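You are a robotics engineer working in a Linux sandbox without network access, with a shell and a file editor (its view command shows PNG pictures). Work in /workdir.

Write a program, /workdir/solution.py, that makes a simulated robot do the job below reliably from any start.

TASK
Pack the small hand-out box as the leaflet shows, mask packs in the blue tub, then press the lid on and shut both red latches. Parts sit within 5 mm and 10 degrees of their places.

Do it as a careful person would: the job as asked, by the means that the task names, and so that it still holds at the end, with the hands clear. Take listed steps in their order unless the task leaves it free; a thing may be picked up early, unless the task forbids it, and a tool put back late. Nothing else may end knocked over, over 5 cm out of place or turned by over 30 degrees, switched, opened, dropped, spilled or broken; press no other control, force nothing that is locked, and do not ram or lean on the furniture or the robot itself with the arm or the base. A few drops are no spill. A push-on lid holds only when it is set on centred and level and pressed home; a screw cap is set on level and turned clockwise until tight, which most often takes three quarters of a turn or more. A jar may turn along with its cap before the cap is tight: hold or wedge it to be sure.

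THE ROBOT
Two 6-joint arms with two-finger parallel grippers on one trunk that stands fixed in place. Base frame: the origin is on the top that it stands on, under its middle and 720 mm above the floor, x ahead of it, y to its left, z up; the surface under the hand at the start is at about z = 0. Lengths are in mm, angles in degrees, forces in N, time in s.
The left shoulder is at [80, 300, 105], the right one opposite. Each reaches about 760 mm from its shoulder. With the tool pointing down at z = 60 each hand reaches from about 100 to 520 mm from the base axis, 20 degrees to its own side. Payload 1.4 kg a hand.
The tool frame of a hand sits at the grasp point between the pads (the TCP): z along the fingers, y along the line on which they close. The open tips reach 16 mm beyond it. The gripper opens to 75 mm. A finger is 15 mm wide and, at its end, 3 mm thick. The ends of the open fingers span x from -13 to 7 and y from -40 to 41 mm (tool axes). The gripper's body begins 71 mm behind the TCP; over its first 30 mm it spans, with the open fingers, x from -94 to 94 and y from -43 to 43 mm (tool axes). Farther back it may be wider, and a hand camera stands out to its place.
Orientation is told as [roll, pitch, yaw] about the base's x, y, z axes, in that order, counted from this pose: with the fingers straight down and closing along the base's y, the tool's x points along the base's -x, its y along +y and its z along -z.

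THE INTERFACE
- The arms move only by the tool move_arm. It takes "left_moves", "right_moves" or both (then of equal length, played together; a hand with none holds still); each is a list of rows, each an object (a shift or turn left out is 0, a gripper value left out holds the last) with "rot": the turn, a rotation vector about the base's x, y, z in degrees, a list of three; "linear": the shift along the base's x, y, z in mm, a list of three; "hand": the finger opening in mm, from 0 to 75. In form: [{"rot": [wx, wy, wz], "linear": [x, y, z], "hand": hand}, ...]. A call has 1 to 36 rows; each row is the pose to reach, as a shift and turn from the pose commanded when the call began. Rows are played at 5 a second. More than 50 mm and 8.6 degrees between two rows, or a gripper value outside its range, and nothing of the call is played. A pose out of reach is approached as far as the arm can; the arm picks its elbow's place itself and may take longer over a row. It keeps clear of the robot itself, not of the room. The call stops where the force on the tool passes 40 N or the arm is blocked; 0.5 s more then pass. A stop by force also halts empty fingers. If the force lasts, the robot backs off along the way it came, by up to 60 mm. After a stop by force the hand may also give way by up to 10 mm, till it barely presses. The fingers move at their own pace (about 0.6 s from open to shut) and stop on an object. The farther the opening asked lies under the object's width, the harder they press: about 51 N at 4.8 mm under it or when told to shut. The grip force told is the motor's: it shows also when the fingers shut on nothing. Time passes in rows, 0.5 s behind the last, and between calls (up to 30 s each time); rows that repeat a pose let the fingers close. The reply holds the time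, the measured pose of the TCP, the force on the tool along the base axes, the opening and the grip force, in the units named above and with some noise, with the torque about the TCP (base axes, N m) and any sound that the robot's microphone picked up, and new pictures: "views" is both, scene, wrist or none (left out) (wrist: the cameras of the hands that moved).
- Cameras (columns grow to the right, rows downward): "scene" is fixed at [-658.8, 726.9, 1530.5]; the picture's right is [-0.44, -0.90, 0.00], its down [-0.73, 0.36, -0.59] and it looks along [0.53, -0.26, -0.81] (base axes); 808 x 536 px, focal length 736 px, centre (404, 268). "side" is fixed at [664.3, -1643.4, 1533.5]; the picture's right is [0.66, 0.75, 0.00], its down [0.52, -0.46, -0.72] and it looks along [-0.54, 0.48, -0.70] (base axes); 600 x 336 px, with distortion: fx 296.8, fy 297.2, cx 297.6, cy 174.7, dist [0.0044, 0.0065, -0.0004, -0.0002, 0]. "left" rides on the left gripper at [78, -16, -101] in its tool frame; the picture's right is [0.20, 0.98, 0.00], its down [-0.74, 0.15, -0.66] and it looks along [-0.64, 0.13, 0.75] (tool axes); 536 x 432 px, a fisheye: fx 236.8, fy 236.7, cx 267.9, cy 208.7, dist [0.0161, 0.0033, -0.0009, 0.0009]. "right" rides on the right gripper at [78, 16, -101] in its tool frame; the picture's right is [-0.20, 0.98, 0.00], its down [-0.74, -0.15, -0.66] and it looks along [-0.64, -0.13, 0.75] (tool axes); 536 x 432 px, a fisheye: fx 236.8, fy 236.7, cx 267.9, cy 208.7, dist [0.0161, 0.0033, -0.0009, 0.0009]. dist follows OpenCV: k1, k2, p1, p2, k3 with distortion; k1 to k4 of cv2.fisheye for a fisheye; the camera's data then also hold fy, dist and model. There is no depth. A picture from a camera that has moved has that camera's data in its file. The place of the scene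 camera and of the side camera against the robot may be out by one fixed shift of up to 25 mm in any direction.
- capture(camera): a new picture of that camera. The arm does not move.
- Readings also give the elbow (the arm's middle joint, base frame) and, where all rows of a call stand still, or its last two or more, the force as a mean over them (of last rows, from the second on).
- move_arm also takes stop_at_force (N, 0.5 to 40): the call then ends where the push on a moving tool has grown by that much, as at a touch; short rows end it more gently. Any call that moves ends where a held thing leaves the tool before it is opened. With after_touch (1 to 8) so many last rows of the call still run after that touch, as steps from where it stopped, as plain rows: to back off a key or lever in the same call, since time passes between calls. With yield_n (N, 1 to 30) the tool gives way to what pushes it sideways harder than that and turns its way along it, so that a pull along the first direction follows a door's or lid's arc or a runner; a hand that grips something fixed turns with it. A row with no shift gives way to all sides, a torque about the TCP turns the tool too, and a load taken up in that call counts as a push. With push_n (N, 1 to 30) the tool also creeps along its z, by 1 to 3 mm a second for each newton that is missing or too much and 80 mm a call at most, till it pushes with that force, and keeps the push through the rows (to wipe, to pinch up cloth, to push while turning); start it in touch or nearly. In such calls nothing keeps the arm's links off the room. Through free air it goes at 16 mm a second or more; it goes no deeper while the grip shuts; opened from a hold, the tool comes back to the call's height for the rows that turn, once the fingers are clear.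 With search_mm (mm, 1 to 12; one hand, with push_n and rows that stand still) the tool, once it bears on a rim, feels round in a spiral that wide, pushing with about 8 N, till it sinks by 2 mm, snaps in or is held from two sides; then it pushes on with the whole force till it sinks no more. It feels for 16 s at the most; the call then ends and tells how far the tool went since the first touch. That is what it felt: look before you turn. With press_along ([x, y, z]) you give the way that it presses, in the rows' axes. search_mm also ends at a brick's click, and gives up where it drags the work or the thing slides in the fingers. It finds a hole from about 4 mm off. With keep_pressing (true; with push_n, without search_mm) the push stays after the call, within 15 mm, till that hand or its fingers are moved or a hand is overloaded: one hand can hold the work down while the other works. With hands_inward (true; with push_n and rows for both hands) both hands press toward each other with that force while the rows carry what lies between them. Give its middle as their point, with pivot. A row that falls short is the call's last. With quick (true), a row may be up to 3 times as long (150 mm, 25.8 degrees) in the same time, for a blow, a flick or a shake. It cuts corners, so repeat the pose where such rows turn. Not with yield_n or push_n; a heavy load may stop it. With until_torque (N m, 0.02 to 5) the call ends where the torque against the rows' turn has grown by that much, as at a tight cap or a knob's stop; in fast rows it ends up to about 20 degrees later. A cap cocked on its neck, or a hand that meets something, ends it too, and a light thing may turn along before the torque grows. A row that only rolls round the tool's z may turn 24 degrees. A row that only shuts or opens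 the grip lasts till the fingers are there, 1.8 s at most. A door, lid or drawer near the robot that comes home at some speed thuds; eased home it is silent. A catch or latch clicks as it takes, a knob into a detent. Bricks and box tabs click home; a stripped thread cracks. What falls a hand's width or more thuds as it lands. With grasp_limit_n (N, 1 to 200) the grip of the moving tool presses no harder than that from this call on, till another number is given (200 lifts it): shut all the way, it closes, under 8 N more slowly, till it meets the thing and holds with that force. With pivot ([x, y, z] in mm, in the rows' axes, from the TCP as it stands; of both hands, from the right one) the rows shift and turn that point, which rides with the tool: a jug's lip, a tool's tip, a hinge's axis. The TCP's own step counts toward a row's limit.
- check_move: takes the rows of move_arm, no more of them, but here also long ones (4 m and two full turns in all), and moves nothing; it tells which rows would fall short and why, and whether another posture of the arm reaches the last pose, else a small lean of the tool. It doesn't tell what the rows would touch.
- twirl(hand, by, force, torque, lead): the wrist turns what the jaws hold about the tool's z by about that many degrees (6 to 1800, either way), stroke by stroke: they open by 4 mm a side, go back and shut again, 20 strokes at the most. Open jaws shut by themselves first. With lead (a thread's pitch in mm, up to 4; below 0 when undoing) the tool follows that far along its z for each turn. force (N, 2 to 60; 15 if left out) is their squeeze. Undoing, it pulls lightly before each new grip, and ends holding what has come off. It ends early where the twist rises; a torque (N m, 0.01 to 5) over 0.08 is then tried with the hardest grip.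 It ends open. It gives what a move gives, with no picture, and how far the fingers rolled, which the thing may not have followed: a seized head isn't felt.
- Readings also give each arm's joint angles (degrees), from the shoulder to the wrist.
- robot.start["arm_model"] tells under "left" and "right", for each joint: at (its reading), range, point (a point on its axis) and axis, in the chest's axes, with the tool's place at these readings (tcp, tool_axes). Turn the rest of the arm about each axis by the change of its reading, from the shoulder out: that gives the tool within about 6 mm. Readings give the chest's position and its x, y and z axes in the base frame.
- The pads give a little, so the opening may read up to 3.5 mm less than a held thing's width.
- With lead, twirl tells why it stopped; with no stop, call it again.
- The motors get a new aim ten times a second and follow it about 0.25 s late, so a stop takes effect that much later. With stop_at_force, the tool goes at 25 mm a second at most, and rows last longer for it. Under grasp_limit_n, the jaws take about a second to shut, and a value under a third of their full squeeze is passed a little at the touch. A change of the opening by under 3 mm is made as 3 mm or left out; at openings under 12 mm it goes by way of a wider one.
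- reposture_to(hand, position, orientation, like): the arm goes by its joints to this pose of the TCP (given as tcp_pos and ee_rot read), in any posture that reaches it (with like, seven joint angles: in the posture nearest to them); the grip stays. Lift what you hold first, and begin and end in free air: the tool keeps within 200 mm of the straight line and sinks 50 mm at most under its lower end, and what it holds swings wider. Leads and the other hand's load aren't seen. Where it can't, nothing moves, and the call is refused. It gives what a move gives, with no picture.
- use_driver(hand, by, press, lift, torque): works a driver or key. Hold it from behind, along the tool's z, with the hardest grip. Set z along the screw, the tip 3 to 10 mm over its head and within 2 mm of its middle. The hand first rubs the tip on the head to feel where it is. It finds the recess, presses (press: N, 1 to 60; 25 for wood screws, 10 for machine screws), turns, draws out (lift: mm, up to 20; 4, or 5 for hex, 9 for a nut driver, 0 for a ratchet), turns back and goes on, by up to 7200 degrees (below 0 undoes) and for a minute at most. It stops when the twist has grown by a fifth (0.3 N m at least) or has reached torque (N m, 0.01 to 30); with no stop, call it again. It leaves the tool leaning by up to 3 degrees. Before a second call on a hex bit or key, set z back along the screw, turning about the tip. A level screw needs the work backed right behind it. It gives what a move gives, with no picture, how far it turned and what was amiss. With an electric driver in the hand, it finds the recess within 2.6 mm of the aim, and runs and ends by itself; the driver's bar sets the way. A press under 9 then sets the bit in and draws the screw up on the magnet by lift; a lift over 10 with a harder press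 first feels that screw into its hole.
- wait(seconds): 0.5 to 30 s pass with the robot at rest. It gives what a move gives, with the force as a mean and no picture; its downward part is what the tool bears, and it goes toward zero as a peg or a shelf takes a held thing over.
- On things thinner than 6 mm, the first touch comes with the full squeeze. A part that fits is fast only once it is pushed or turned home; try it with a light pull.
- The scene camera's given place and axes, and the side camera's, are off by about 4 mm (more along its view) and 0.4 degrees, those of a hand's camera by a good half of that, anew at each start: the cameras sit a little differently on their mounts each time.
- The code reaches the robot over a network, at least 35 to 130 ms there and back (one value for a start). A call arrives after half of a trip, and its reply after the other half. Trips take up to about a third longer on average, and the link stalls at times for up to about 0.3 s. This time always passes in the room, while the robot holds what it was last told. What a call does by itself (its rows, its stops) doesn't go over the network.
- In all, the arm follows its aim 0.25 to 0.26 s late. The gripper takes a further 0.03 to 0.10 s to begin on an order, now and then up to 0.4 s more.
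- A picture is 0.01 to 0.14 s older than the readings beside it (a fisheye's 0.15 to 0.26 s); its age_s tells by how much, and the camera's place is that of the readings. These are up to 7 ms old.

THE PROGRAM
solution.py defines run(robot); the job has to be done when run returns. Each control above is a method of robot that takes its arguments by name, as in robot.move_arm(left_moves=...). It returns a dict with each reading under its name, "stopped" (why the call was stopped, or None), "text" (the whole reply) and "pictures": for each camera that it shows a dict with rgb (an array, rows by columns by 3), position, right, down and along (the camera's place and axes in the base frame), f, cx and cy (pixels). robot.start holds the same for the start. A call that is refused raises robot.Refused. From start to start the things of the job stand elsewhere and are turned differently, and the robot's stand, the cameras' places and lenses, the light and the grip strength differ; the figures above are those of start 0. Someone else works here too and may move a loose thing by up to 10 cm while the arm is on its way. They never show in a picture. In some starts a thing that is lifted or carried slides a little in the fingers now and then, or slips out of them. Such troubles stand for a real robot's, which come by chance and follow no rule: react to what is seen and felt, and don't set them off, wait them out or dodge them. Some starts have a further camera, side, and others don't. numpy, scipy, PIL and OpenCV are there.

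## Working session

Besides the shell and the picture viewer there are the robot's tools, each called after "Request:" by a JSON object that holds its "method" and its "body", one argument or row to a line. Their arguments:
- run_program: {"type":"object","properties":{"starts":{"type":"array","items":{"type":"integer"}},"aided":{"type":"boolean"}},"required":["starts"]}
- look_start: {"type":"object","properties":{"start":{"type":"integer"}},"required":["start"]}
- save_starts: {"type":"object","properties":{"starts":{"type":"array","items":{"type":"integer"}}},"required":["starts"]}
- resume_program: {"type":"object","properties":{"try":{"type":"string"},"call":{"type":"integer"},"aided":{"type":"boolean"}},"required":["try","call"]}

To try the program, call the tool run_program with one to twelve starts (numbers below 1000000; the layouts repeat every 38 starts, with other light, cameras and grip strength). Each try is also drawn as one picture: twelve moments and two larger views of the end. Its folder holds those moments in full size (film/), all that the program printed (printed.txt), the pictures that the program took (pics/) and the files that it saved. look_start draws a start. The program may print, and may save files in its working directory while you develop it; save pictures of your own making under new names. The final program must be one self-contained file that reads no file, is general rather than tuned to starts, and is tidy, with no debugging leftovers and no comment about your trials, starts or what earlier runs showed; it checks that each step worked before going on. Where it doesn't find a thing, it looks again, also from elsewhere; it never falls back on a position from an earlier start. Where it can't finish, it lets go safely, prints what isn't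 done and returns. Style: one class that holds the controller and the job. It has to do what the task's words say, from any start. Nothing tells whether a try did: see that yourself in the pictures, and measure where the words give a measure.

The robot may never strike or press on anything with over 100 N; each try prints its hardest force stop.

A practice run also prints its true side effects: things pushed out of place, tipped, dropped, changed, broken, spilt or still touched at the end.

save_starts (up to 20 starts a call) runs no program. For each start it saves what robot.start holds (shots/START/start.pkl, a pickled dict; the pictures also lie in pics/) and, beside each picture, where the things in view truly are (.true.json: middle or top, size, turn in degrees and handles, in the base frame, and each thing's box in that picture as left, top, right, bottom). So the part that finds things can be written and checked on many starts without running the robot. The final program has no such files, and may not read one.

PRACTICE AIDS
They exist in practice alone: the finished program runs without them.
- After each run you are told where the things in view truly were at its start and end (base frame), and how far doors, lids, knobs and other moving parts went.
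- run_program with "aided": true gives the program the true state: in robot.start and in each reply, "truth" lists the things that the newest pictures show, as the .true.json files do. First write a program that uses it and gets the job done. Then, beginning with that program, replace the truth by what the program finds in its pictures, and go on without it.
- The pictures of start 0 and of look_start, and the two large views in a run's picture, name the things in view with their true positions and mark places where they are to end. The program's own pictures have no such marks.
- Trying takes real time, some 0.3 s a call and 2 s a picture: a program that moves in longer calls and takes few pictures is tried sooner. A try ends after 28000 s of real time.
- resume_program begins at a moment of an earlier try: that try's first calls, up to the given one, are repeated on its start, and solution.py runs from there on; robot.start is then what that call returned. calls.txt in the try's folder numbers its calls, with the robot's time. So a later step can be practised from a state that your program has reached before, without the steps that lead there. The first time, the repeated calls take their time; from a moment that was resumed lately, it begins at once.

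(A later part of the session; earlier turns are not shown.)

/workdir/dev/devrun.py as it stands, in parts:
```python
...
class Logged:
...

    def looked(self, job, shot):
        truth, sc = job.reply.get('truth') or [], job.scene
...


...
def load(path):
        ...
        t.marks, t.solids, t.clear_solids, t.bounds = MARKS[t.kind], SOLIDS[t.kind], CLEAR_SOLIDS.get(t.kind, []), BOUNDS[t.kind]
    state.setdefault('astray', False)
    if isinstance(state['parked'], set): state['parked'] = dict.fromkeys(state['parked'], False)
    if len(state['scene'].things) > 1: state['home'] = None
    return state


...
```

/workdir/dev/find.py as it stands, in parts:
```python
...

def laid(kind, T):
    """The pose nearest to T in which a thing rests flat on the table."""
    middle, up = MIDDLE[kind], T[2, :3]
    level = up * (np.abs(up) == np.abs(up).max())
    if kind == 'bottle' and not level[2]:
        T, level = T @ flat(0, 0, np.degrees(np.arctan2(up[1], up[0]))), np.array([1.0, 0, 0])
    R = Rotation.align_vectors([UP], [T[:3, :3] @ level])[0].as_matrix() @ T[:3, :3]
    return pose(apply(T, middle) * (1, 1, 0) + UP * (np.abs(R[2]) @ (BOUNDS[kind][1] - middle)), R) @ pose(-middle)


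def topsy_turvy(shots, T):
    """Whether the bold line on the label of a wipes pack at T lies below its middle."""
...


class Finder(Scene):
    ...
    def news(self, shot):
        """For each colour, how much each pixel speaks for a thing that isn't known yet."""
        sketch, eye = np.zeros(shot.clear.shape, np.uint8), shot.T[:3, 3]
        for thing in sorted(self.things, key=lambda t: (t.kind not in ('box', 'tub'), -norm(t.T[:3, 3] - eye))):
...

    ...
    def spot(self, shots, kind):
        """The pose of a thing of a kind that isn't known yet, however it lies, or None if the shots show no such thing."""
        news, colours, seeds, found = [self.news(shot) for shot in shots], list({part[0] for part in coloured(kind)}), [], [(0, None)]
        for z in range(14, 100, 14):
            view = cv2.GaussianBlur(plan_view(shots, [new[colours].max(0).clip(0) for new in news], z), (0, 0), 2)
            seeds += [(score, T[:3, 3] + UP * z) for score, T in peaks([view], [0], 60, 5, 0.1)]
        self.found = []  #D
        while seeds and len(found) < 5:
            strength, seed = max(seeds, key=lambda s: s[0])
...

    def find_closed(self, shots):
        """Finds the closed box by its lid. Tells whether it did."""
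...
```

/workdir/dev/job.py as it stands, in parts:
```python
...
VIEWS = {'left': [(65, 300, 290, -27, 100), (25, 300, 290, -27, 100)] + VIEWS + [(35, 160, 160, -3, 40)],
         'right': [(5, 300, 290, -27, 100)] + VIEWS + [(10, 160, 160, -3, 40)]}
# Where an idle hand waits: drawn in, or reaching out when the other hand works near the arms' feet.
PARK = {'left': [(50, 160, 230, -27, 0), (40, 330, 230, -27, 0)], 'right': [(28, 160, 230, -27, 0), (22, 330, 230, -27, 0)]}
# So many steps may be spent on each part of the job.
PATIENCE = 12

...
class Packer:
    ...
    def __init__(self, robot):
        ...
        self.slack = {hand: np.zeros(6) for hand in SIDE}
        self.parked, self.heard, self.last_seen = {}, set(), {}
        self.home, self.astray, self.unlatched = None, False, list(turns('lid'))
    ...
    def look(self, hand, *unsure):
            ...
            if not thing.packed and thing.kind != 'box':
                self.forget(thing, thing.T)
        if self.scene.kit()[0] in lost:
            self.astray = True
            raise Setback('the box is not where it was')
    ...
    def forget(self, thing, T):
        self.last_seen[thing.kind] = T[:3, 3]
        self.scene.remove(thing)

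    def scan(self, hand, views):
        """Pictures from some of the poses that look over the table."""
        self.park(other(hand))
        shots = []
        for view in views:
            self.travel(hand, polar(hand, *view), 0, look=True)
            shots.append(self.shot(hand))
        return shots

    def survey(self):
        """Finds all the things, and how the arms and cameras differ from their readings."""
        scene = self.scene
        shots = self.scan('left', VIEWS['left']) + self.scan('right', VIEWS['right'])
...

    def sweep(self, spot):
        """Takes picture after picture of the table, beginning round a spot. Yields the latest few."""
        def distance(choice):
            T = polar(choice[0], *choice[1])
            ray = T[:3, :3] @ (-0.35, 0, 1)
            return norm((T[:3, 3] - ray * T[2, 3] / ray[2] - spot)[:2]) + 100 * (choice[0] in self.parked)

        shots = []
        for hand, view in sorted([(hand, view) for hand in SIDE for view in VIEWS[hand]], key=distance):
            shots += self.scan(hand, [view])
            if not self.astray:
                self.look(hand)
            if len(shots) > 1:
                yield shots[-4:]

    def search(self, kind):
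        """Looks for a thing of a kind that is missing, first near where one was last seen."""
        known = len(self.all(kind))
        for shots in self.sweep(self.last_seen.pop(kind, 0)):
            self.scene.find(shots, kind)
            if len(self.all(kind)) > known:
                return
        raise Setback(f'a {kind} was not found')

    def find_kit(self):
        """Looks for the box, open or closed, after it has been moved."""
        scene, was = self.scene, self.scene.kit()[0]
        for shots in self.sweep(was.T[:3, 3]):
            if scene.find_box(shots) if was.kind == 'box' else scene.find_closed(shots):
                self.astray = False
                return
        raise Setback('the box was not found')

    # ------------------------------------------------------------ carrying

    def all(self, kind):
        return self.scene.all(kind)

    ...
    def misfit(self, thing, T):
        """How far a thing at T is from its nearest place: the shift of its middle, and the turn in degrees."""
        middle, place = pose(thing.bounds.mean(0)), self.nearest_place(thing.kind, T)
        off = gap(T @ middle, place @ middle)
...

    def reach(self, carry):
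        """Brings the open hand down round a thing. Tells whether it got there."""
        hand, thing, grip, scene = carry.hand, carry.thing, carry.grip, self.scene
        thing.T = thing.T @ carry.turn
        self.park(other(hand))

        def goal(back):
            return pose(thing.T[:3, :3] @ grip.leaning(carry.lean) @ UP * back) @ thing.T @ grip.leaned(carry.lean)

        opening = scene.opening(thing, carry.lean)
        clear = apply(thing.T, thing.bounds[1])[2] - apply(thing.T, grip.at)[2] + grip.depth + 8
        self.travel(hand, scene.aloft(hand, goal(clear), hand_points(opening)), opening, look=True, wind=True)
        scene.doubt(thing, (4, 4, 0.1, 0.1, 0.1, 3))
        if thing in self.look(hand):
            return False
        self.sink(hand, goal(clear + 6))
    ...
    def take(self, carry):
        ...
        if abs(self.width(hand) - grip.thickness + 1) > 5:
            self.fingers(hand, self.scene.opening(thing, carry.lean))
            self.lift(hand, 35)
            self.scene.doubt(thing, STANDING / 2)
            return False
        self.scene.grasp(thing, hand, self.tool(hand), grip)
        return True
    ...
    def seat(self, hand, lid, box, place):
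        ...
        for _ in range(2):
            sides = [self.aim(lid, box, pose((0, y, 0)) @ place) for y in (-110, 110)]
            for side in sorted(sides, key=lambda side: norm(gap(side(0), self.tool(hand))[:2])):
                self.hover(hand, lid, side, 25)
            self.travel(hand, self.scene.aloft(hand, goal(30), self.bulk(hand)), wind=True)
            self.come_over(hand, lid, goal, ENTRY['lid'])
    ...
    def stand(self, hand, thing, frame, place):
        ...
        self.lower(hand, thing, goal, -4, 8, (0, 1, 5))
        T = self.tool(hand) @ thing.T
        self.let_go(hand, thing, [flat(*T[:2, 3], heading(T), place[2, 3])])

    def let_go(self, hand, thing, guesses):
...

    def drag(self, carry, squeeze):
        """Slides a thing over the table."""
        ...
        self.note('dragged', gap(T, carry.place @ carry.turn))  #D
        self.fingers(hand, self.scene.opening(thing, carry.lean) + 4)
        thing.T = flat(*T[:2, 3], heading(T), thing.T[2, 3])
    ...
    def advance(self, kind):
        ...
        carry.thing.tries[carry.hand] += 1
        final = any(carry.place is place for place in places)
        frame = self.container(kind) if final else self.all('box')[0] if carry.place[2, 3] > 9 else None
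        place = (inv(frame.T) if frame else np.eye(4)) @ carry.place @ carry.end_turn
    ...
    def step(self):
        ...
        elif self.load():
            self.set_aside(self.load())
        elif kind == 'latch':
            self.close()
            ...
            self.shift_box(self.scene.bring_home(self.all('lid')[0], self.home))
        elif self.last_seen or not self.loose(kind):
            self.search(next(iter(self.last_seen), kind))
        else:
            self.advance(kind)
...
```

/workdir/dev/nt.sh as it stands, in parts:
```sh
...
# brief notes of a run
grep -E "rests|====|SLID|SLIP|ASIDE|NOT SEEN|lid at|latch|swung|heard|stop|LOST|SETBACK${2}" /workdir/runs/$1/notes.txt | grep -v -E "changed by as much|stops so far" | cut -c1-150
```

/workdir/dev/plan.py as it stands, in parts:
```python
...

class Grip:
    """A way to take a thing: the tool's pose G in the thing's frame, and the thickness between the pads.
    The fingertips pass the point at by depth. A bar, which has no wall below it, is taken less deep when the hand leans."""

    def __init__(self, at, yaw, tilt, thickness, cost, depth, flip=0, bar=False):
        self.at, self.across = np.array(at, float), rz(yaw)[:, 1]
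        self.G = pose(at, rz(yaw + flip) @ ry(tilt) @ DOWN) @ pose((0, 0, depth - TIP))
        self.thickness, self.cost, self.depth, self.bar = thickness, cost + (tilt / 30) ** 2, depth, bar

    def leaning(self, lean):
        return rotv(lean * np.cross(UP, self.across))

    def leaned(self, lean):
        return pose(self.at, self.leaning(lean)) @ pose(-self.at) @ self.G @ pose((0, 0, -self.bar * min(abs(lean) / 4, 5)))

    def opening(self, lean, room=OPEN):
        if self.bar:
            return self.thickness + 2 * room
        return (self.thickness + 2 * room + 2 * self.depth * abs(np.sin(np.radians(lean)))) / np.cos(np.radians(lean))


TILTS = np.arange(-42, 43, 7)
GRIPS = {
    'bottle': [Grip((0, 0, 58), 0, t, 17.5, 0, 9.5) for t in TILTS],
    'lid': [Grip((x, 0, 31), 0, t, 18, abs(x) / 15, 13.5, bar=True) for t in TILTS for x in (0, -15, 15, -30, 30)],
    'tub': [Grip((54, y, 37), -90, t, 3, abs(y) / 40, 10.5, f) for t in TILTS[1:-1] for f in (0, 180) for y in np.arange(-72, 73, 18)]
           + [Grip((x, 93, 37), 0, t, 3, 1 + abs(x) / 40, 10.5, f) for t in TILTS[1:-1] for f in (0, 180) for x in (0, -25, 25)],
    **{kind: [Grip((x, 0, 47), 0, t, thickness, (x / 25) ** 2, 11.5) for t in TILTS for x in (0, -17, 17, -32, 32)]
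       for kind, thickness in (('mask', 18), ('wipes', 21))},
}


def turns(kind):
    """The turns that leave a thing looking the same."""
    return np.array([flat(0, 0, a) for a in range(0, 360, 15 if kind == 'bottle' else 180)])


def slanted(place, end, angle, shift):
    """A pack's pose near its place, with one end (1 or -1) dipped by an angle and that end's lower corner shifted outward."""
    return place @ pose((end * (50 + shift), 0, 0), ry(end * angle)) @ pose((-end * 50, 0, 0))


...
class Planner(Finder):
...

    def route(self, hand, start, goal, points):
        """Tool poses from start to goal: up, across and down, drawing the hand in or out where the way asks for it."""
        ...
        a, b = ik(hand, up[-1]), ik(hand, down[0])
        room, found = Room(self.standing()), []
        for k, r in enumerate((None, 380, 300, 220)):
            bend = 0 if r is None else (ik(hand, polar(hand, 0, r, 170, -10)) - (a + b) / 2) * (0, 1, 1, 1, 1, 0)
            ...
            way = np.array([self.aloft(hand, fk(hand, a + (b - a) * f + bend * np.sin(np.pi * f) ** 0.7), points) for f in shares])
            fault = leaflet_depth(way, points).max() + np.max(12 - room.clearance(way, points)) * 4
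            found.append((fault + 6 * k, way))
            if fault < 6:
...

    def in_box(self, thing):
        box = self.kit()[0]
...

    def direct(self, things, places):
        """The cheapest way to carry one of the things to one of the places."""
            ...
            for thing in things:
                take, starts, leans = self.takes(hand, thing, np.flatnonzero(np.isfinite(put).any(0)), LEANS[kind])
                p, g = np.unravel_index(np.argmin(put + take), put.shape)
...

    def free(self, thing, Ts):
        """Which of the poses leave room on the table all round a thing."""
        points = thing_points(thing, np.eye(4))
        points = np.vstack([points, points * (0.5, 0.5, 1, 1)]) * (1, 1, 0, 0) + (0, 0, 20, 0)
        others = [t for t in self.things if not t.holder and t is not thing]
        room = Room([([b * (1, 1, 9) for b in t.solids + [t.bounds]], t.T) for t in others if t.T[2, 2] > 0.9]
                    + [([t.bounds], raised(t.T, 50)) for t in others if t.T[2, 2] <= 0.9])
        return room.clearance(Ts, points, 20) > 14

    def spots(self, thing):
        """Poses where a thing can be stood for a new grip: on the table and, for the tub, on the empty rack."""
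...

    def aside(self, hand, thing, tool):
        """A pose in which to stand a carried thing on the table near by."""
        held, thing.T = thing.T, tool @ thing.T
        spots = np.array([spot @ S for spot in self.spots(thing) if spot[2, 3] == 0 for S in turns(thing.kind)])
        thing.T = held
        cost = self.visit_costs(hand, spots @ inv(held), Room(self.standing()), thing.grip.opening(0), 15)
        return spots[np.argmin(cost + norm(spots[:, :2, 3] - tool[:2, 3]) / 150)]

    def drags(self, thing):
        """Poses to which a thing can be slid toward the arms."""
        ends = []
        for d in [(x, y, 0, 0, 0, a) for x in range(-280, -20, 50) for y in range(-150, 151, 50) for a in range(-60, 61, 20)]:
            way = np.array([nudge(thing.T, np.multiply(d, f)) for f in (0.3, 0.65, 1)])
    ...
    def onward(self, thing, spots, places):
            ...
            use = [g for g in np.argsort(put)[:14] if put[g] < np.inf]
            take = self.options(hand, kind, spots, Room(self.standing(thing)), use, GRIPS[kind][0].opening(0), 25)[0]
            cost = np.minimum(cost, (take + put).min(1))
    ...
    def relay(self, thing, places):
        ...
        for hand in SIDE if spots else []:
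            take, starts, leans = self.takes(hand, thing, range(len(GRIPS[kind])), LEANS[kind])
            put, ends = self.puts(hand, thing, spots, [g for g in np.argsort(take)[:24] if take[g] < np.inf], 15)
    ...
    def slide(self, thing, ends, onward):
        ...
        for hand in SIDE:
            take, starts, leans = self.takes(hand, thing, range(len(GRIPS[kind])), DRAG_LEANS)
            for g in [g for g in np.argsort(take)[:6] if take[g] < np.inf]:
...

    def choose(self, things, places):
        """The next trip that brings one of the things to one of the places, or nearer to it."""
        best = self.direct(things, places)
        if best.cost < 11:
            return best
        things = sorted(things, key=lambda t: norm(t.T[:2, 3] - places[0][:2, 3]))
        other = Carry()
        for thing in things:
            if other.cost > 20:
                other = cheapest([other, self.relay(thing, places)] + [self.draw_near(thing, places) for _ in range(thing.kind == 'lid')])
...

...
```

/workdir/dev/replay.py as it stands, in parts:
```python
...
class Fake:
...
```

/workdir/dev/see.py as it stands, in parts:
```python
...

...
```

```bash
cd /workdir/dev; python3 - <<'E'
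from ed import *
# ---- finder
sub('find.py','''        news, colours, seeds, found = [self.news(shot) for shot in shots], list({part[0] for part in coloured(kind)}), [], [(0, None)]
''','''        news, colours, seeds, found = [self.news(shot) for shot in shots], list({part[0] for part in coloured(kind)}), [], [(0, None)]
''')
sub('find.py','''            seeds += [(score, T[:3, 3] + UP * z) for score, T in peaks([view], [0], 60, 5, 0.1)]
''','''            seeds += [(score, T[:3, 3] + UP * z) for score, T in peaks([view], [0], 60, 9, 0.1)]
        seeds = [s for s in seeds if sum(shot.sees(shot.project(s[1][None]))[0] for shot in shots) > 1]
''')
sub('find.py','''        sketch, eye = np.zeros''','''        self.aim(shot)
        sketch, eye = np.zeros''')
sub('find.py','''    def find_closed(self, shots):''','''    def enter(self, shots, kind, T):
        """Adds a thing that the shots show near T."""
        thing = self.add(kind, T, np.full(6, 0.1))
        self.loosen([thing], (3, 3, 3, 4, 4, 4), thing.middle())
        self.fit(shots, self.things)
        if kind == 'wipes' and topsy_turvy(shots, thing.T):
            thing.T = thing.T @ pose((0, 0, 57), rx(180))
            self.doubt(thing, np.full(6, 1.0), anew=True)
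        rest = laid(kind, thing.T)
        if abs(thing.middle() - apply(rest, MIDDLE[kind]))[2] < 4.5 and abs(np.sort(np.abs(thing.T[2, :3]))[-1]) > 0.985:
            thing.T = rest
            self.doubt(thing, STANDING / 3, anew=True)
        return thing

    def find_closed(self, shots):''')
between('find.py','def laid(kind, T):','def topsy_turvy','''def laid(kind, T):
    """The pose nearest to T in which a thing rests flat on the table."""
    middle = MIDDLE[kind]
    if kind == 'bottle' and abs(T[2, 2]) < 0.7:
        T = T @ flat(0, 0, np.degrees(np.arctan2(T[2, 1], T[2, 0])))
    level = T[2, :3] * (np.abs(T[2, :3]) == np.abs(T[2, :3]).max())
    R = Rotation.align_vectors([UP], [T[:3, :3] @ level])[0].as_matrix() @ T[:3, :3]
    return pose(apply(T, middle) * (1, 1, 0) + UP * (np.abs(R[2]) @ (BOUNDS[kind][1] - middle)), R) @ pose(-middle)


''')
sub('find.py','''        rest = laid(kind, thing.T)
        if abs(thing.middle() - apply(rest, MIDDLE[kind]))[2] < 4.5 and abs(np.sort(np.abs(thing.T[2, :3]))[-1]) > 0.985:
''','''        rest = laid(kind, thing.T)
        ends = [(x, 0, z) for x in thing.bounds[:, 0] * (kind != 'bottle') for z in thing.bounds[:, 2]]
        if np.abs(apply(thing.T, ends) - apply(rest, ends))[:, 2].max() < 5.5:
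''')
sub('see.py','''    def swings(self):''','''    def fallen(self):
        return self.T[2, 2] < 0.75

    def swings(self):''')

# ---- grips
between('plan.py','class Grip:','TILTS =','''class Grip:
    """A way to take a thing: the tool's pose G in the thing's frame, and the thickness between the pads. The hand comes
    from the thing's top, turned by R and then tilted about its closing line. The fingertips pass the point at by depth.
    A bar, which has no wall below it, is taken less deep when the hand leans."""

    def __init__(self, at, R, tilt, thickness, cost, depth, flip=0, bar=False):
        self.at, self.across, self.up = np.array(at, float), R[:, 1], R[:, 2]
        self.G = pose(at, R @ rz(flip) @ ry(tilt) @ DOWN) @ pose((0, 0, depth - TIP))
        self.thickness, self.cost, self.depth, self.bar = thickness, cost + (tilt / 30) ** 2, depth, bar

    def leaned(self, lean):
        leaning = rotv(lean * np.cross(self.up, self.across))
        return pose(self.at, leaning) @ pose(-self.at) @ self.G @ pose((0, 0, -self.bar * min(abs(lean) / 4, 5)))

    def opening(self, lean, room=OPEN):
        if self.bar:
            return self.thickness + 2 * room
        return min((self.thickness + 2 * room + 2 * self.depth * abs(np.sin(np.radians(lean)))) / np.cos(np.radians(lean)), 75)


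''')
between('plan.py','TILTS =','def turns(kind):','''TILTS = np.arange(-42, 43, 7)
PACKS = {'mask': 18, 'wipes': 21}
GRIPS = {
    'bottle': [Grip((0, 0, 58), rz(0), t, 17.5, 0, 9.5) for t in TILTS],
    'lid': [Grip((x, 0, 31), rz(0), t, 18, abs(x) / 15, 13.5, bar=True) for t in TILTS for x in (0, -15, 15, -30, 30)],
    'tub': [Grip((54, y, 37), rz(-90), t, 3, abs(y) / 40, 10.5, f) for t in TILTS[1:-1] for f in (0, 180) for y in np.arange(-72, 73, 18)]
           + [Grip((x, 93, 37), rz(0), t, 3, 1 + abs(x) / 40, 10.5, f) for t in TILTS[1:-1] for f in (0, 180) for x in (0, -25, 25)],
    **{kind: [Grip((x, 0, 47), rz(0), t, thickness, (x / 25) ** 2, 11.5) for t in TILTS for x in (0, -17, 17, -32, 32)]
       for kind, thickness in PACKS.items()},
}
# Ways to pick up what has fallen over, in sets of one thickness: a pack from its face, or from its bottom or end.
HOLDS = {
    'bottle': [[Grip((0, 0, 19), ry(90), t, 26, 0, 6, f) for t in TILTS[::2] for f in (0, 180)]],
    **{kind: [[Grip((x, 0, 28), rx(-90), t, 56, 1 - abs(x) / 30, 4.5, f) for t in TILTS[::2] for f in (0, 180) for x in (-28, -12, 12, 28)],
              [Grip(at, R, t, thickness, 0, 11.5, f) for t in TILTS[::2] for f in (0, 180)
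               for at, R in (((-15, 0, 9), rx(180)), ((15, 0, 9), rx(180)), ((37, 0, 22), ry(90)))]] for kind, thickness in PACKS.items()},
}


''')
sub('plan.py','''

class Grip:''','''
# The room that the turning shoulders take, and the layer over the table in which things stand.
SHOULDERS = [slab(-75, 75, -75, 75, 0, 400) + (60, y, 0) for y in (-300, 300)], np.eye(4)
LAYER = [slab(-900, 1100, -1200, 1200, 0, 85)], np.eye(4)


class Grip:''')
sub('plan.py','''        room, found = Room(self.standing()), []
''','''        found = []
''')
sub('plan.py','''            fault = leaflet_depth(way, points).max() + np.max(12 - room.clearance(way, points)) * 4
''','''            fault = self.faults(way, points).max()
''')
sub('plan.py','''    def route(self''','''    def faults(self, Ts, points):
        """How much too near the points come to anything at each of the poses."""
        return leaflet_depth(Ts, points) + 4 * (12 - Room(self.standing() + [SHOULDERS]).clearance(Ts, points))

    def route(self''')
between('plan.py','    def in_box(self, thing):','    def direct(self','''    def viewpoints(self, at):
        """A hand, and poses from which its camera sees a point from up to three sides."""
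        found = []
        for hand in SIDE:
            x, y, _ = at - shoulder(hand)
            costs, views = [], []
            for lean in (-28, 0, 28):
                choices = np.array([(pitch, turn, back) for pitch in range(15, -61, -15) for turn in range(-90, 91, 45) for back in (140, 180, 230)])
                Ts = np.array([pose(at, rz(np.degrees(np.arctan2(y, x))) @ ry(pitch) @ rx(lean) @ rz(turn) @ DOWN) @ pose((-30, 0, -back))
                               for pitch, turn, back in choices])
                cost = self.visit_costs(hand, Ts, Room([LAYER]), 0, 0) + np.sum((choices / (25, 100, 150)) ** 2, 1)
                costs.append(min(cost.min(), 20))
                views += [Ts[np.argmin(cost)]] * bool(cost.min() < 20)
            found.append((sum(costs), hand, views))
        return min(found, key=lambda f: f[0])[1:]

    def in_box(self, thing):
        box = self.kit()[0]
        return np.all(np.abs(apply(inv(box.T), thing.middle()))[:2] < box.bounds[1, :2])

    def opening(self, thing, grip, lean):
        """How wide the fingers go to take a thing; less wide in the crowded box."""
        return grip.opening(lean, RELEASE + 0.5 if self.in_box(thing) and thing.middle()[2] < 55 else OPEN)

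    def options(self, hand, kind, grips, places, room, use, width, straight, lean=0):
        """For each place and grip: the cost of the best of the like turns, and that turn."""
        S = turns(kind)
        cost = np.full((len(places), len(grips), len(S)), np.inf)
        if len(use):
            Ts = np.array(places)[:, None, None] @ S[None, None] @ np.array([grips[g].leaned(lean) for g in use])[None, :, None]
            cost[:, use] = self.visit_costs(hand, Ts, room, width, straight) + (grips is not GRIPS[kind]) * 30 * Ts[..., 2, 1] ** 2
        return cost.min(2), S[cost.argmin(2)]

    def takes(self, hand, thing, grips, leans, use=None):
        """For each of the grips: the cost of taking a thing where it is, with the best turn and lean."""
        kind, use = thing.kind, range(len(grips)) if use is None else use
        room = Room(self.standing(thing) + [(thing.solids if kind == 'tub' else thing.clear_solids, thing.T)])
        found = [self.options(hand, kind, grips, [thing.T], room, use, self.opening(thing, grips[0], lean), 25, lean) for lean in leans]
        cost = np.array([c[0] + (lean / 14) ** 2 for (c, _), lean in zip(found, leans)])
        best, tries = cost.argmin(0), thing.tries[hand]
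        wary = tries * (1.5 + 2 * np.random.default_rng(tries).random(len(best)))
        return cost.min(0) + wary + [g.cost for g in grips], [found[i][1][0, g] for g, i in enumerate(best)], np.array(leans)[best]

    def puts(self, hand, thing, places, use=None, straight=None):
        grips = GRIPS[thing.kind]
        return self.options(hand, thing.kind, grips, places, Room(self.standing(thing)), range(len(grips)) if use is None else use,
                            grips[0].thickness + 2 * RELEASE, ENTRY[thing.kind] if straight is None else straight)

    def pick_up(self, thing):
        """The cheapest way to get a thing into a hand, wherever it is to go then."""
        sets, leans = (HOLDS.get(thing.kind, []), (0, -9, 9)) if thing.fallen() else ([GRIPS[thing.kind]], LEANS[thing.kind])
        found = []
        for hand in SIDE:
            for grips in sets:
                take, starts, lean = self.takes(hand, thing, grips, leans)
                g = np.argmin(take)
                found.append(Carry(take[g], hand, thing, grips[g], lean[g], starts[g]))
        return cheapest(found)

    def handover(self, thing):
        """Where in the air the other hand can best take a held thing by its top, and how."""
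        giver, taker, kind, room = thing.holder, other(thing.holder), thing.kind, Room([LAYER])
        attitudes = Rotation.from_euler('yxz', np.mgrid[-90:91:30, -90:91:30, 0:360:20].reshape(3, -1).T, degrees=True).as_matrix()
        poses = np.array([pose((x, y, 180), R) for x in (250, 320, 390) for y in (-60, 0, 60) for R in attitudes]) @ pose(-MIDDLE[kind])

        def visits(hand, tools, width):
            Ts = tools[:, None] @ np.array([np.eye(4), pose((0, 0, -80))])
            inward = (tools[:, 1, 3] - 170 * tools[:, 1, 2] - 44 * tools[:, 1, 0]) * -SIDE[hand]
            return self.visit_costs(hand, Ts, room, width, 0).max(1) + ramp(inward, -100, 60) * 4

        cost = visits(giver, poses @ inv(thing.T), 75) + 2 * (1 - poses[:, 2, 2])
        cost += thing.tries[taker] * 2 * np.random.default_rng(thing.tries[taker]).random(len(cost))
        poses, cost = poses[np.argsort(cost)[:1500]], np.sort(cost)[:1500]
        theirs, found = hand_points(min(thing.grip.thickness + 14, 75)), []
        for grip in [grip for grip in GRIPS[kind] if grip.G[2, 2] < -0.9 and round(grip.G[0, 2] * 8) % 2 == 0]:
            for S in turns(kind)[::3 if kind == 'bottle' else 1]:
                mine = hand_points(grip.opening(0))
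                apart = np.min(norm(apply(thing.T @ S @ grip.G, mine[:, :3])[:, None] - theirs[:, :3]) - mine[:, 3:] - theirs[:, 3])
                if apart > 10:
                    total = cost + visits(taker, poses @ S @ grip.G, 40) + grip.cost + 30 / (apart - 5)
                    found.append(Carry(total.min(), taker, None, grip, 0, S, poses[np.argmin(total)]))
        return cheapest(found)

''')
sub('plan.py','self.takes(hand, thing, np.flatnonzero(np.isfinite(put).any(0)), LEANS[kind])','self.takes(hand, thing, GRIPS[kind], LEANS[kind], np.flatnonzero(np.isfinite(put).any(0)))')
sub('plan.py','self.takes(hand, thing, range(len(GRIPS[kind])), LEANS[kind])','self.takes(hand, thing, GRIPS[kind], LEANS[kind])')
sub('plan.py','self.takes(hand, thing, range(len(GRIPS[kind])), DRAG_LEANS)','self.takes(hand, thing, GRIPS[kind], DRAG_LEANS)')
sub('plan.py','self.options(hand, kind, spots, Room','self.options(hand, kind, GRIPS[kind], spots, Room')
between('plan.py','    def free(self, thing, Ts):','    def spots(self','''    def free(self, thing, Ts):
        """Which of the poses leave room on the table all round a thing."""
        points = thing_points(thing, np.eye(4))
        points = np.vstack([points, points * (0.5, 0.5, 1, 1)])
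        others = [(t.solids + [t.bounds], raised(t.T, 150)) for t in self.things if not t.holder and t is not thing]
        return Room(others + [SHOULDERS]).clearance(raised(Ts, 20), points, 20) > 14

''')
between('plan.py','    def aside(self','    def drags(self','''    def aside(self, hand, thing, tool):
        """A pose in which to put a carried thing down on the table near by: upright if it is held by its top."""
        held, rest = thing.T, np.eye(4)
        if not thing.grip.up[2] > 0:
            rest = laid(thing.kind, pose(R=DOWN) @ pose(-thing.middle()) @ held)
        thing.T = tool @ held
        spots = np.array([spot @ S @ rest for spot in self.spots(thing) if spot[2, 3] == 0 for S in turns(thing.kind)])
        thing.T = held
        cost = self.visit_costs(hand, spots @ inv(held), Room(self.standing()), thing.grip.opening(0), 15) + 9 * ~self.free(thing, spots)
        return spots[np.argmin(cost + norm(spots[:, :2, 3] - tool[:2, 3]) / 150)]

''')
sub('plan.py','''        self.at, self.across, self.up = np.array(at, float), R[:, 1], R[:, 2]
''','''        self.at, self.across, self.up, self.by_top = np.array(at, float), R[:, 1], R[:, 2], R[2, 2] > 0.9
''')
sub('plan.py','if not thing.grip.up[2] > 0:','if not thing.grip.by_top:')
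between('plan.py','    def choose(self','    def latching(self','''    def choose(self, things, places):
        """The next trip that brings one of the things to one of the places, or nearer to it. What has fallen over is
        only picked up, and so is a thing that stands in the way of one that can't be got at."""
        standing = sorted([t for t in things if not t.fallen()], key=lambda t: norm(t.T[:2, 3] - places[0][:2, 3]))
        best, detour = self.direct(standing, places) if standing else Carry(), Carry()
        for thing in standing if best.cost > 11 else []:
            if detour.cost > 20:
                detour = cheapest([detour, self.relay(thing, places)] + [self.draw_near(thing, places) for _ in range(thing.kind == 'lid')])
        best = detour if detour.cost + 3 < best.cost else best
        if best.cost == np.inf:
            best = cheapest([self.pick_up(thing) for thing in things if thing.fallen()])
        if best.cost == np.inf:
            near = [t for t in self.things if t not in self.kit() + things and any(
                norm(t.middle() - thing.middle()) < norm(t.bounds[1] - MIDDLE[t.kind]) + 90 for thing in things)]
            best = cheapest([self.pick_up(thing) for thing in near])
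        return best

''')

# ---- job
sub('job.py','''         'right': [(5, 300, 290, -27, 100)] + VIEWS + [(10, 160, 160, -3, 40)]}
''','''         'right': [(5, 300, 290, -27, 100)] + VIEWS + [(10, 160, 160, -3, 40)]}
VIEWS = {hand: [polar(hand, *view) for view in views] for hand, views in VIEWS.items()}
''')
sub('job.py','PATIENCE = 12','PATIENCE = 16')
sub('job.py','self.parked, self.heard, self.last_seen = {}, set(), {}','self.parked, self.heard, self.last_seen = {}, set(), None')
sub('job.py','self.last_seen[thing.kind] = T[:3, 3]','self.last_seen = T[:3, 3]')
between('job.py','    def scan(self','    def survey(self','''    def scan(self, hand, views):
        """Pictures from each of some poses."""
        self.park(other(hand))
        shots = []
        for view in views:
            self.travel(hand, view, 0, look=True)
            shots.append(self.shot(hand))
            if self.scene.things and not self.astray:
                self.look(hand)
        return shots

''')
between('job.py','    def sweep(self','    def find_kit(self','''    def sweep(self, spot):
        """Takes picture after picture of the table, beginning round a spot. Yields the latest few."""
        def distance(choice):
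            hand, T = choice
            ray = T[:3, :3] @ (-0.35, 0, 1)
            return norm((T[:3, 3] - ray * T[2, 3] / ray[2] - spot)[:2]) + 100 * (hand in self.parked)

        shots = []
        for hand, view in sorted([(hand, view) for hand in SIDE for view in VIEWS[hand]], key=distance):
            shots += self.scan(hand, [view])
            if len(shots) > 1:
                yield shots[-4:]

    def lacking(self):
        return [kind for kind in ORDER if len(self.all(kind)) < COUNTS[kind]]

    def search(self):
        """Looks for one of the things that are missing, first near where one was last seen, and then at it from close by."""
        spot = (300, 0, 0) if self.last_seen is None else self.last_seen
        for shots in self.sweep(spot):
            for kind in self.lacking():
                T = self.scene.spot(shots, kind)
                self.note('spot', kind, [(round(float(f[0]), 2), round(float(f[2]), 2), round(f[3])) for f in self.scene.found], 'none' if T is None else apply(T, MIDDLE[kind]))  #D
                if T is None:
                    continue
                close = self.scan(*self.scene.viewpoints(apply(T, MIDDLE[kind])))
                close += shots * (len(close) < 3)
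                T = self.scene.spot(close, kind)
                self.note('spot close', kind, len(close), [(round(float(f[0]), 2), round(float(f[2]), 2), round(f[3])) for f in self.scene.found])  #D
                if T is not None:
                    self.scene.enter(close, kind, T)
                    self.robot.found(self, close)  #D
                    return
        self.last_seen = None
        raise Setback('not found: ' + ', '.join(self.lacking()))

''')
between('job.py','    def reach(self','        self.travel(hand, scene.aloft(hand, goal(clear)','''    def reach(self, carry):
        """Brings the open hand round a thing: down from above, or straight on to one that the other hand holds out.
        Tells whether it got there."""
        hand, thing, grip, scene = carry.hand, carry.thing, carry.grip, self.scene
        thing.T, held_out = thing.T @ carry.turn, self.held(other(hand))
        if not held_out:
            self.park(other(hand))

        def goal(back):
            T = thing.T @ grip.leaned(carry.lean)
            return pose(back * (-T[:3, 2] if held_out else unit(UP - T[:3, 1] * T[2, 1]))) @ T

        opening = scene.opening(thing, grip, carry.lean)
        clear = thing.top() - apply(thing.T, grip.at)[2] + grip.depth + 8
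''')
sub('job.py','self.scene.opening(thing, carry.lean))','self.scene.opening(thing, grip, carry.lean))')
sub('job.py','self.scene.opening(thing, carry.lean) + 4','self.scene.opening(thing, carry.grip, carry.lean) + 4')
sub('job.py','''            self.scene.doubt(thing, STANDING / 2)
            return False
''','''            self.forget(thing, thing.T)
            return False
''')
sub('job.py','''            sides = [self.aim(lid, box, pose((0, y, 0)) @ place) for y in (-110, 110)]
            for side in sorted(sides, key=lambda side: norm(gap(side(0), self.tool(hand))[:2])):
                self.hover(hand, lid, side, 25)
''','''            for y in sorted((-110, 110), key=lambda y: norm((apply(box.T, (0, y, 0)) - self.tool(hand)[:3, 3])[:2])):
                sides = [self.aim(lid, box, pose((x, y, 0)) @ place) for x in (0, -50, 50, -100, 100)]
                tools = np.array([self.scene.aloft(hand, side(34), self.bulk(hand)) for side in sides])
                fine = (self.scene.faults(tools, self.bulk(hand)) < 30) & (margin(self.scene.readings(hand, tools)) > 1)
                if fine.any():
                    self.hover(hand, lid, sides[np.argmax(fine)], 25)
''')
sub('job.py','''        T = self.tool(hand) @ thing.T
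        self.let_go(hand, thing, [flat(*T[:2, 3], heading(T), place[2, 3])])
''','''        self.let_go(hand, thing, [raised(laid(thing.kind, self.tool(hand) @ thing.T), place[2, 3] if frame else 0)])
''')
sub('job.py','''    def drag(self, carry, squeeze):''','''    def pass_over(self, thing):
        """Holds out a thing that was picked up lying, and takes it by its top with the other hand."""
        giver, scene = thing.holder, self.scene
        carry = scene.handover(thing)
        self.note('==== pass', carry.cost, *([] if carry.grip is None else [carry.grip.at, carry.grip.G[0, 2], carry.place[:3, 3], carry.place[2, :3]]))  #D
        if carry.cost == np.inf:
            self.set_aside(thing)
            return
        thing.tries[carry.hand] += 1
        self.park(carry.hand)
        self.travel(giver, carry.place @ inv(thing.T), look=True)
        self.check_load(giver, thing)
        carry.thing = scene.add(thing.kind, self.tool(giver) @ thing.T, (2, 2, 3, 1.5, 1.5, 1.5))
        try:
            self.take(carry)
        finally:
            if carry.thing in scene.things:
                scene.remove(thing if carry.thing.holder else carry.thing)
        if carry.thing.holder:
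            self.fingers(giver, thing.grip.opening(0, 9))
            self.glide(giver, self.tool(giver) @ pose((0, 0, -80)), 12)
            self.park(giver)
            self.mind_load(carry.hand)
            scene.loosen([carry.thing], (1.5, 0.2, 1, 0.3, 3, 0.3), apply(carry.thing.T, carry.grip.at))

    def drag(self, carry, squeeze):''')
sub('job.py','''        final = any(carry.place is place for place in places)
''','''        if carry.place is None:
            self.note('==== pick', carry.thing.kind, carry.hand, carry.cost, 'lean', carry.lean, 'at', carry.grip.at, carry.grip.G[:3, 2], carry.thing.middle())  #D
            self.take(carry)
            return
        final = any(carry.place is place for place in places)
''')
sub('job.py','''            self.set_aside(self.load())
        elif kind == 'latch':''','''            (self.set_aside if self.load().grip.by_top else self.pass_over)(self.load())
        elif kind == 'latch':''')
sub('job.py','''        elif self.last_seen or not self.loose(kind):
            self.search(next(iter(self.last_seen), kind))
''','''        elif self.lacking() and (self.last_seen is not None or not self.loose(kind)):
            self.search()
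''')
sub('job.py','middle, place = pose(thing.bounds.mean(0)), self','middle, place = pose(MIDDLE[thing.kind]), self')
sub('devrun.py','''    def looked(self, job, shot):''','''    def found(self, job, shots):
        t = job.scene.things[-1]
        truth = [(u['centre'], u['yaw'], u['tilt']) for u in job.reply.get('truth') or [] if norm(u['centre'] - t.middle()) < 25]
        self.write(self.calls, 'FOUND', t.kind, t.middle().round(1), t.T[2, :3].round(2).tolist(), round(heading(t.T)), truth)
        cv2.imwrite('look/f%03d.jpg' % self.calls, np.hstack([overlay(job.scene, s) for s in shots[:3]])[:, :, ::-1])

    def looked(self, job, shot):''')
sub('devrun.py','''    state.setdefault('astray', False)
''','''    state.setdefault('astray', False)
    if isinstance(state['last_seen'], dict): state['last_seen'] = next(iter(state['last_seen'].values()), None)
    for t in state['scene'].things:
        if t.grip and not hasattr(t.grip, 'up'): t.grip.up, t.grip.by_top = UP, True
''')
sub('replay.py','''    def checkpoint(s,job): pass
''','''    def checkpoint(s,job): pass
    def found(s,job,shots): pass
''')
E
sed -i 's/|SETBACK/|SETBACK|FOUND/' nt.sh
cat > t41.py <<'E'
from replay import *
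# every hold has a handover?
sc,_=snap('027_start42',160)
for kind in ('wipes','bottle'):
  for si,grips in enumerate(HOLDS[kind]):
    for g in grips[::int(sys.argv[1])]:
        out=[]
        for hand in SIDE:
            t=Thing(kind,inv(g.G)); t.holder,t.grip=hand,g
            t0=time.time(); c=sc.handover(t)
            out.append('%.1f'%c.cost+('' if c.grip is None else ' at %s tilt %.1f pos %s up %s B %s'%(c.grip.at[0],c.grip.G[0,2],apply(c.place,MIDDLE[kind]),c.place[2,:3],(c.place@c.turn@c.grip.G)[:3,2])))
        print(kind,si,g.at,g.G[:3,2],g.G[:3,0],'|',' | '.join(out),'%.1fs'%(time.time()-t0))
E
python3 t41.py 5
```

```text
wipes 0 [-28.   0.  28.] [ 0.7 -0.7 -0. ] [-0.7 -0.7 -0. ] | 3.5 at 17.0 tilt 0.0 pos [390. -60. 180.] up [0.  0.5 0.9] B [ 0.3  0.4 -0.9] | 5.5 at 17.0 tilt -0.2 pos [320.   0. 180.] up [-0.5  0.   0.9] B [-0.1 -0.7 -0.7] 0.2s
wipes 0 [-12.   0.  28.] [-0.7 -0.7 -0. ] [ 0.7 -0.7  0. ] | inf | inf 0.1s
wipes 0 [12.  0. 28.] [ 0.5 -0.9 -0. ] [-0.9 -0.5 -0. ] | 6.6 at 32.0 tilt -0.2 pos [320. -60. 180.] up [0.  0.5 0.9] B [ 0.4  0.4 -0.8] | 8.9 at 32.0 tilt -0.2 pos [250. -60. 180.] up [-0.8  0.5  0.4] B [-0.2 -0.8 -0.6] 0.1s
wipes 0 [28.  0. 28.] [-0.5 -0.9 -0. ] [ 0.9 -0.5  0. ] | 7.0 at 32.0 tilt -0.2 pos [390.  60. 180.] up [0.5 0.  0.9] B [-0.1  0.7 -0.7] | 4.0 at 17.0 tilt -0.2 pos [250.   0. 180.] up [0.  0.5 0.9] B [ 0.1 -0.5 -0.8] 0.2s
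wipes 0 [-28.   0.  28.] [-0.2 -1.  -0. ] [ 1.  -0.2  0. ] | 4.9 at 17.0 tilt 0.0 pos [250.   0. 180.] up [0.4 0.5 0.8] B [ 0.1  0.7 -0.8] | 4.1 at 17.0 tilt -0.2 pos [250.  60. 180.] up [-0.4  0.5  0.8] B [ 0.7 -0.4 -0.6] 0.2s
wipes 0 [-12.   0.  28.] [ 0. -1. -0.] [-1.  0.  0.] | 10.0 at 32.0 tilt -0.2 pos [250. -60. 180.] up [0.  0.5 0.9] B [ 0.2  0.5 -0.8] | 11.7 at 32.0 tilt -0.2 pos [250. -60. 180.] up [-0.4  0.9  0.3] B [-0.2 -0.9 -0.3] 0.1s
wipes 0 [12.  0. 28.] [ 0. -1. -0.] [ 1. -0.  0.] | 11.7 at 32.0 tilt -0.2 pos [250.  60. 180.] up [0.3 0.9 0.4] B [-0.3  0.8 -0.5] | 10.1 at 32.0 tilt -0.2 pos [250.   0. 180.] up [0.  0.5 0.9] B [ 0.2 -0.5 -0.8] 0.1s
wipes 0 [28.  0. 28.] [-0.2 -1.  -0. ] [-1.   0.2  0. ] | 4.3 at 17.0 tilt -0.2 pos [250.   0. 180.] up [0.  0.5 0.9] B [ 0.2  0.5 -0.8] | 4.2 at 17.0 tilt 0.2 pos [250.   0. 180.] up [0.  0.5 0.9] B [ 0.2 -0.5 -0.8] 0.3s
wipes 0 [-28.   0.  28.] [-0.5 -0.9 -0. ] [-0.9  0.5  0. ] | inf | inf 0.1s
wipes 0 [-12.   0.  28.] [ 0.5 -0.9  0. ] [0.9 0.5 0. ] | 5.1 at 17.0 tilt 0.0 pos [250.  60. 180.] up [0.  0.9 0.5] B [ 0.   0.9 -0.5] | 5.6 at 17.0 tilt -0.2 pos [320.   0. 180.] up [-0.5  0.   0.9] B [-0.1 -0.7 -0.7] 0.2s
wipes 0 [12.  0. 28.] [-0.7 -0.7 -0. ] [-0.7  0.7  0. ] | 5.2 at 17.0 tilt -0.2 pos [320.   0. 180.] up [0.5 0.  0.9] B [-0.1  0.7 -0.7] | 4.8 at 17.0 tilt 0.0 pos [250.   0. 180.] up [0.  0.5 0.9] B [ 0.2 -0.5 -0.9] 0.2s
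wipes 0 [28.  0. 28.] [ 0.7 -0.7  0. ] [0.7 0.7 0. ] | inf | inf 0.1s
wipes 1 [-15.   0.   9.] [0.7 0.  0.7] [-0.7  0.   0.7] | 5.7 at -17.0 tilt 0.0 pos [390.  60. 180.] up [-0.5  0.9  0. ] B [ 0.2  1.  -0. ] | 5.8 at -17.0 tilt 0.0 pos [390. -60. 180.] up [-0.5 -0.9  0. ] B [ 0.2 -1.  -0. ] 0.5s
wipes 1 [37.  0. 22.] [-0.7  0.   0.7] [-0.7 -0.  -0.7] | 4.0 at -17.0 tilt 0.0 pos [250.   0. 180.] up [0.9 0.  0.5] B [-0.2  0.9 -0.5] | 4.0 at 17.0 tilt 0.0 pos [250.   0. 180.] up [0.8 0.5 0.4] B [-0.2 -0.9 -0.4] 0.3s
wipes 1 [15.  0.  9.] [-0.5  0.   0.9] [0.9 0.  0.5] | 5.8 at -17.0 tilt 0.0 pos [390.  60. 180.] up [ 0.5 -0.9  0. ] B [ 0.2  1.  -0. ] | 5.8 at -17.0 tilt 0.0 pos [390. -60. 180.] up [0.5 0.9 0. ] B [ 0.2 -1.  -0. ] 0.5s
wipes 1 [-15.   0.   9.] [-0.2  0.   1. ] [1.  0.  0.2] | 6.1 at 17.0 tilt -0.2 pos [390.  60. 180.] up [-0. -1. -0.] B [0.1 1.  0. ] | 6.2 at 17.0 tilt -0.2 pos [390. -60. 180.] up [-0.  1.  0.] B [ 0.1 -1.   0. ] 0.5s
wipes 1 [37.  0. 22.] [-1.  0. -0.] [-0.  0.  1.] | 3.8 at -17.0 tilt 0.2 pos [320. -60. 180.] up [ 0.4 -0.5  0.8] B [ 0.7  0.4 -0.6] | 3.8 at -17.0 tilt 0.2 pos [320.  60. 180.] up [0.4 0.5 0.8] B [ 0.7 -0.4 -0.6] 0.3s
wipes 1 [15.  0.  9.] [-0.2  0.   1. ] [-1.  -0.  -0.2] | 6.1 at -17.0 tilt -0.2 pos [390. -60. 180.] up [ 0.5 -0.9  0. ] B [ 0.4  0.9 -0.1] | 6.1 at -17.0 tilt -0.2 pos [320. -60. 180.] up [0.5 0.9 0. ] B [ 0.  -1.  -0.1] 0.4s
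wipes 1 [-15.   0.   9.] [-0.5  0.   0.9] [-0.9 -0.  -0.5] | 6.0 at 17.0 tilt -0.2 pos [250.  60. 180.] up [ 0.9 -0.5  0. ] B [-0.   1.  -0.2] | 6.0 at 17.0 tilt -0.2 pos [250. -60. 180.] up [0.9 0.5 0. ] B [-0.  -1.  -0.2] 0.3s
wipes 1 [37.  0. 22.] [-0.9 -0.  -0.5] [ 0.5 -0.  -0.9] | 5.5 at 32.0 tilt -0.2 pos [390.   0. 180.] up [ 0.  -0.5  0.9] B [ 0.3  0.5 -0.8] | 5.5 at 32.0 tilt -0.2 pos [390.   0. 180.] up [0.  0.5 0.9] B [ 0.3 -0.5 -0.8] 0.1s
wipes 1 [15.  0.  9.] [0.7 0.  0.7] [ 0.7  0.  -0.7] | 6.5 at 17.0 tilt 0.0 pos [320. -60. 180.] up [-0.4  0.9  0.3] B [ 0.6  0.8 -0.3] | 6.5 at 17.0 tilt 0.0 pos [320.  60. 180.] up [-0.4 -0.9  0.3] B [ 0.6 -0.8 -0.3] 0.3s
bottle 0 [ 0.  0. 19.] [-0.7  0.  -0.7] [-0.7  0.   0.7] | inf | inf 0.1s
bottle 0 [ 0.  0. 19.] [-1.   0.   0.2] [-0.2 -0.  -1. ] | 5.6 at 0.0 tilt 0.0 pos [390.   0. 180.] up [ 0.4 -0.5  0.8] B [ 0.3  0.6 -0.8] | 5.6 at 0.0 tilt 0.0 pos [390.   0. 180.] up [0.4 0.5 0.8] B [ 0.3 -0.6 -0.8] 0.3s
bottle 0 [ 0.  0. 19.] [-0.9  0.   0.5] [0.5 0.  0.9] | 4.0 at 0.0 tilt 0.0 pos [390. -60. 180.] up [ 0.8 -0.5  0.4] B [ 0.6  0.6 -0.4] | 4.0 at 0.0 tilt 0.0 pos [390.  60. 180.] up [0.8 0.5 0.4] B [ 0.6 -0.6 -0.4] 0.4s
```

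```bash
cd /workdir/dev; wc -l core.py shapes.py see.py find.py plan.py job.py devrun.py; cat build.py; cat conf.json
```

```text
   159 core.py
   101 shapes.py
   448 see.py
   387 find.py
   489 plan.py
   755 job.py
   113 devrun.py
  2452 total
import re, sys, os
seen = set()
def load(name):
    if name in seen: return ''
    seen.add(name)
    out = []
    for line in open(f'/workdir/dev/{name}.py'):
        m = re.match(r'from (\w+) import \*', line)
        out.append(load(m.group(1)) if m and os.path.exists(f'/workdir/dev/{m.group(1)}.py') else line)
    return ''.join(out)
open('/workdir/solution.py', 'w').write(load(sys.argv[1]))
{"minutes": 45, "resume": ["023_start9", 171]}
```

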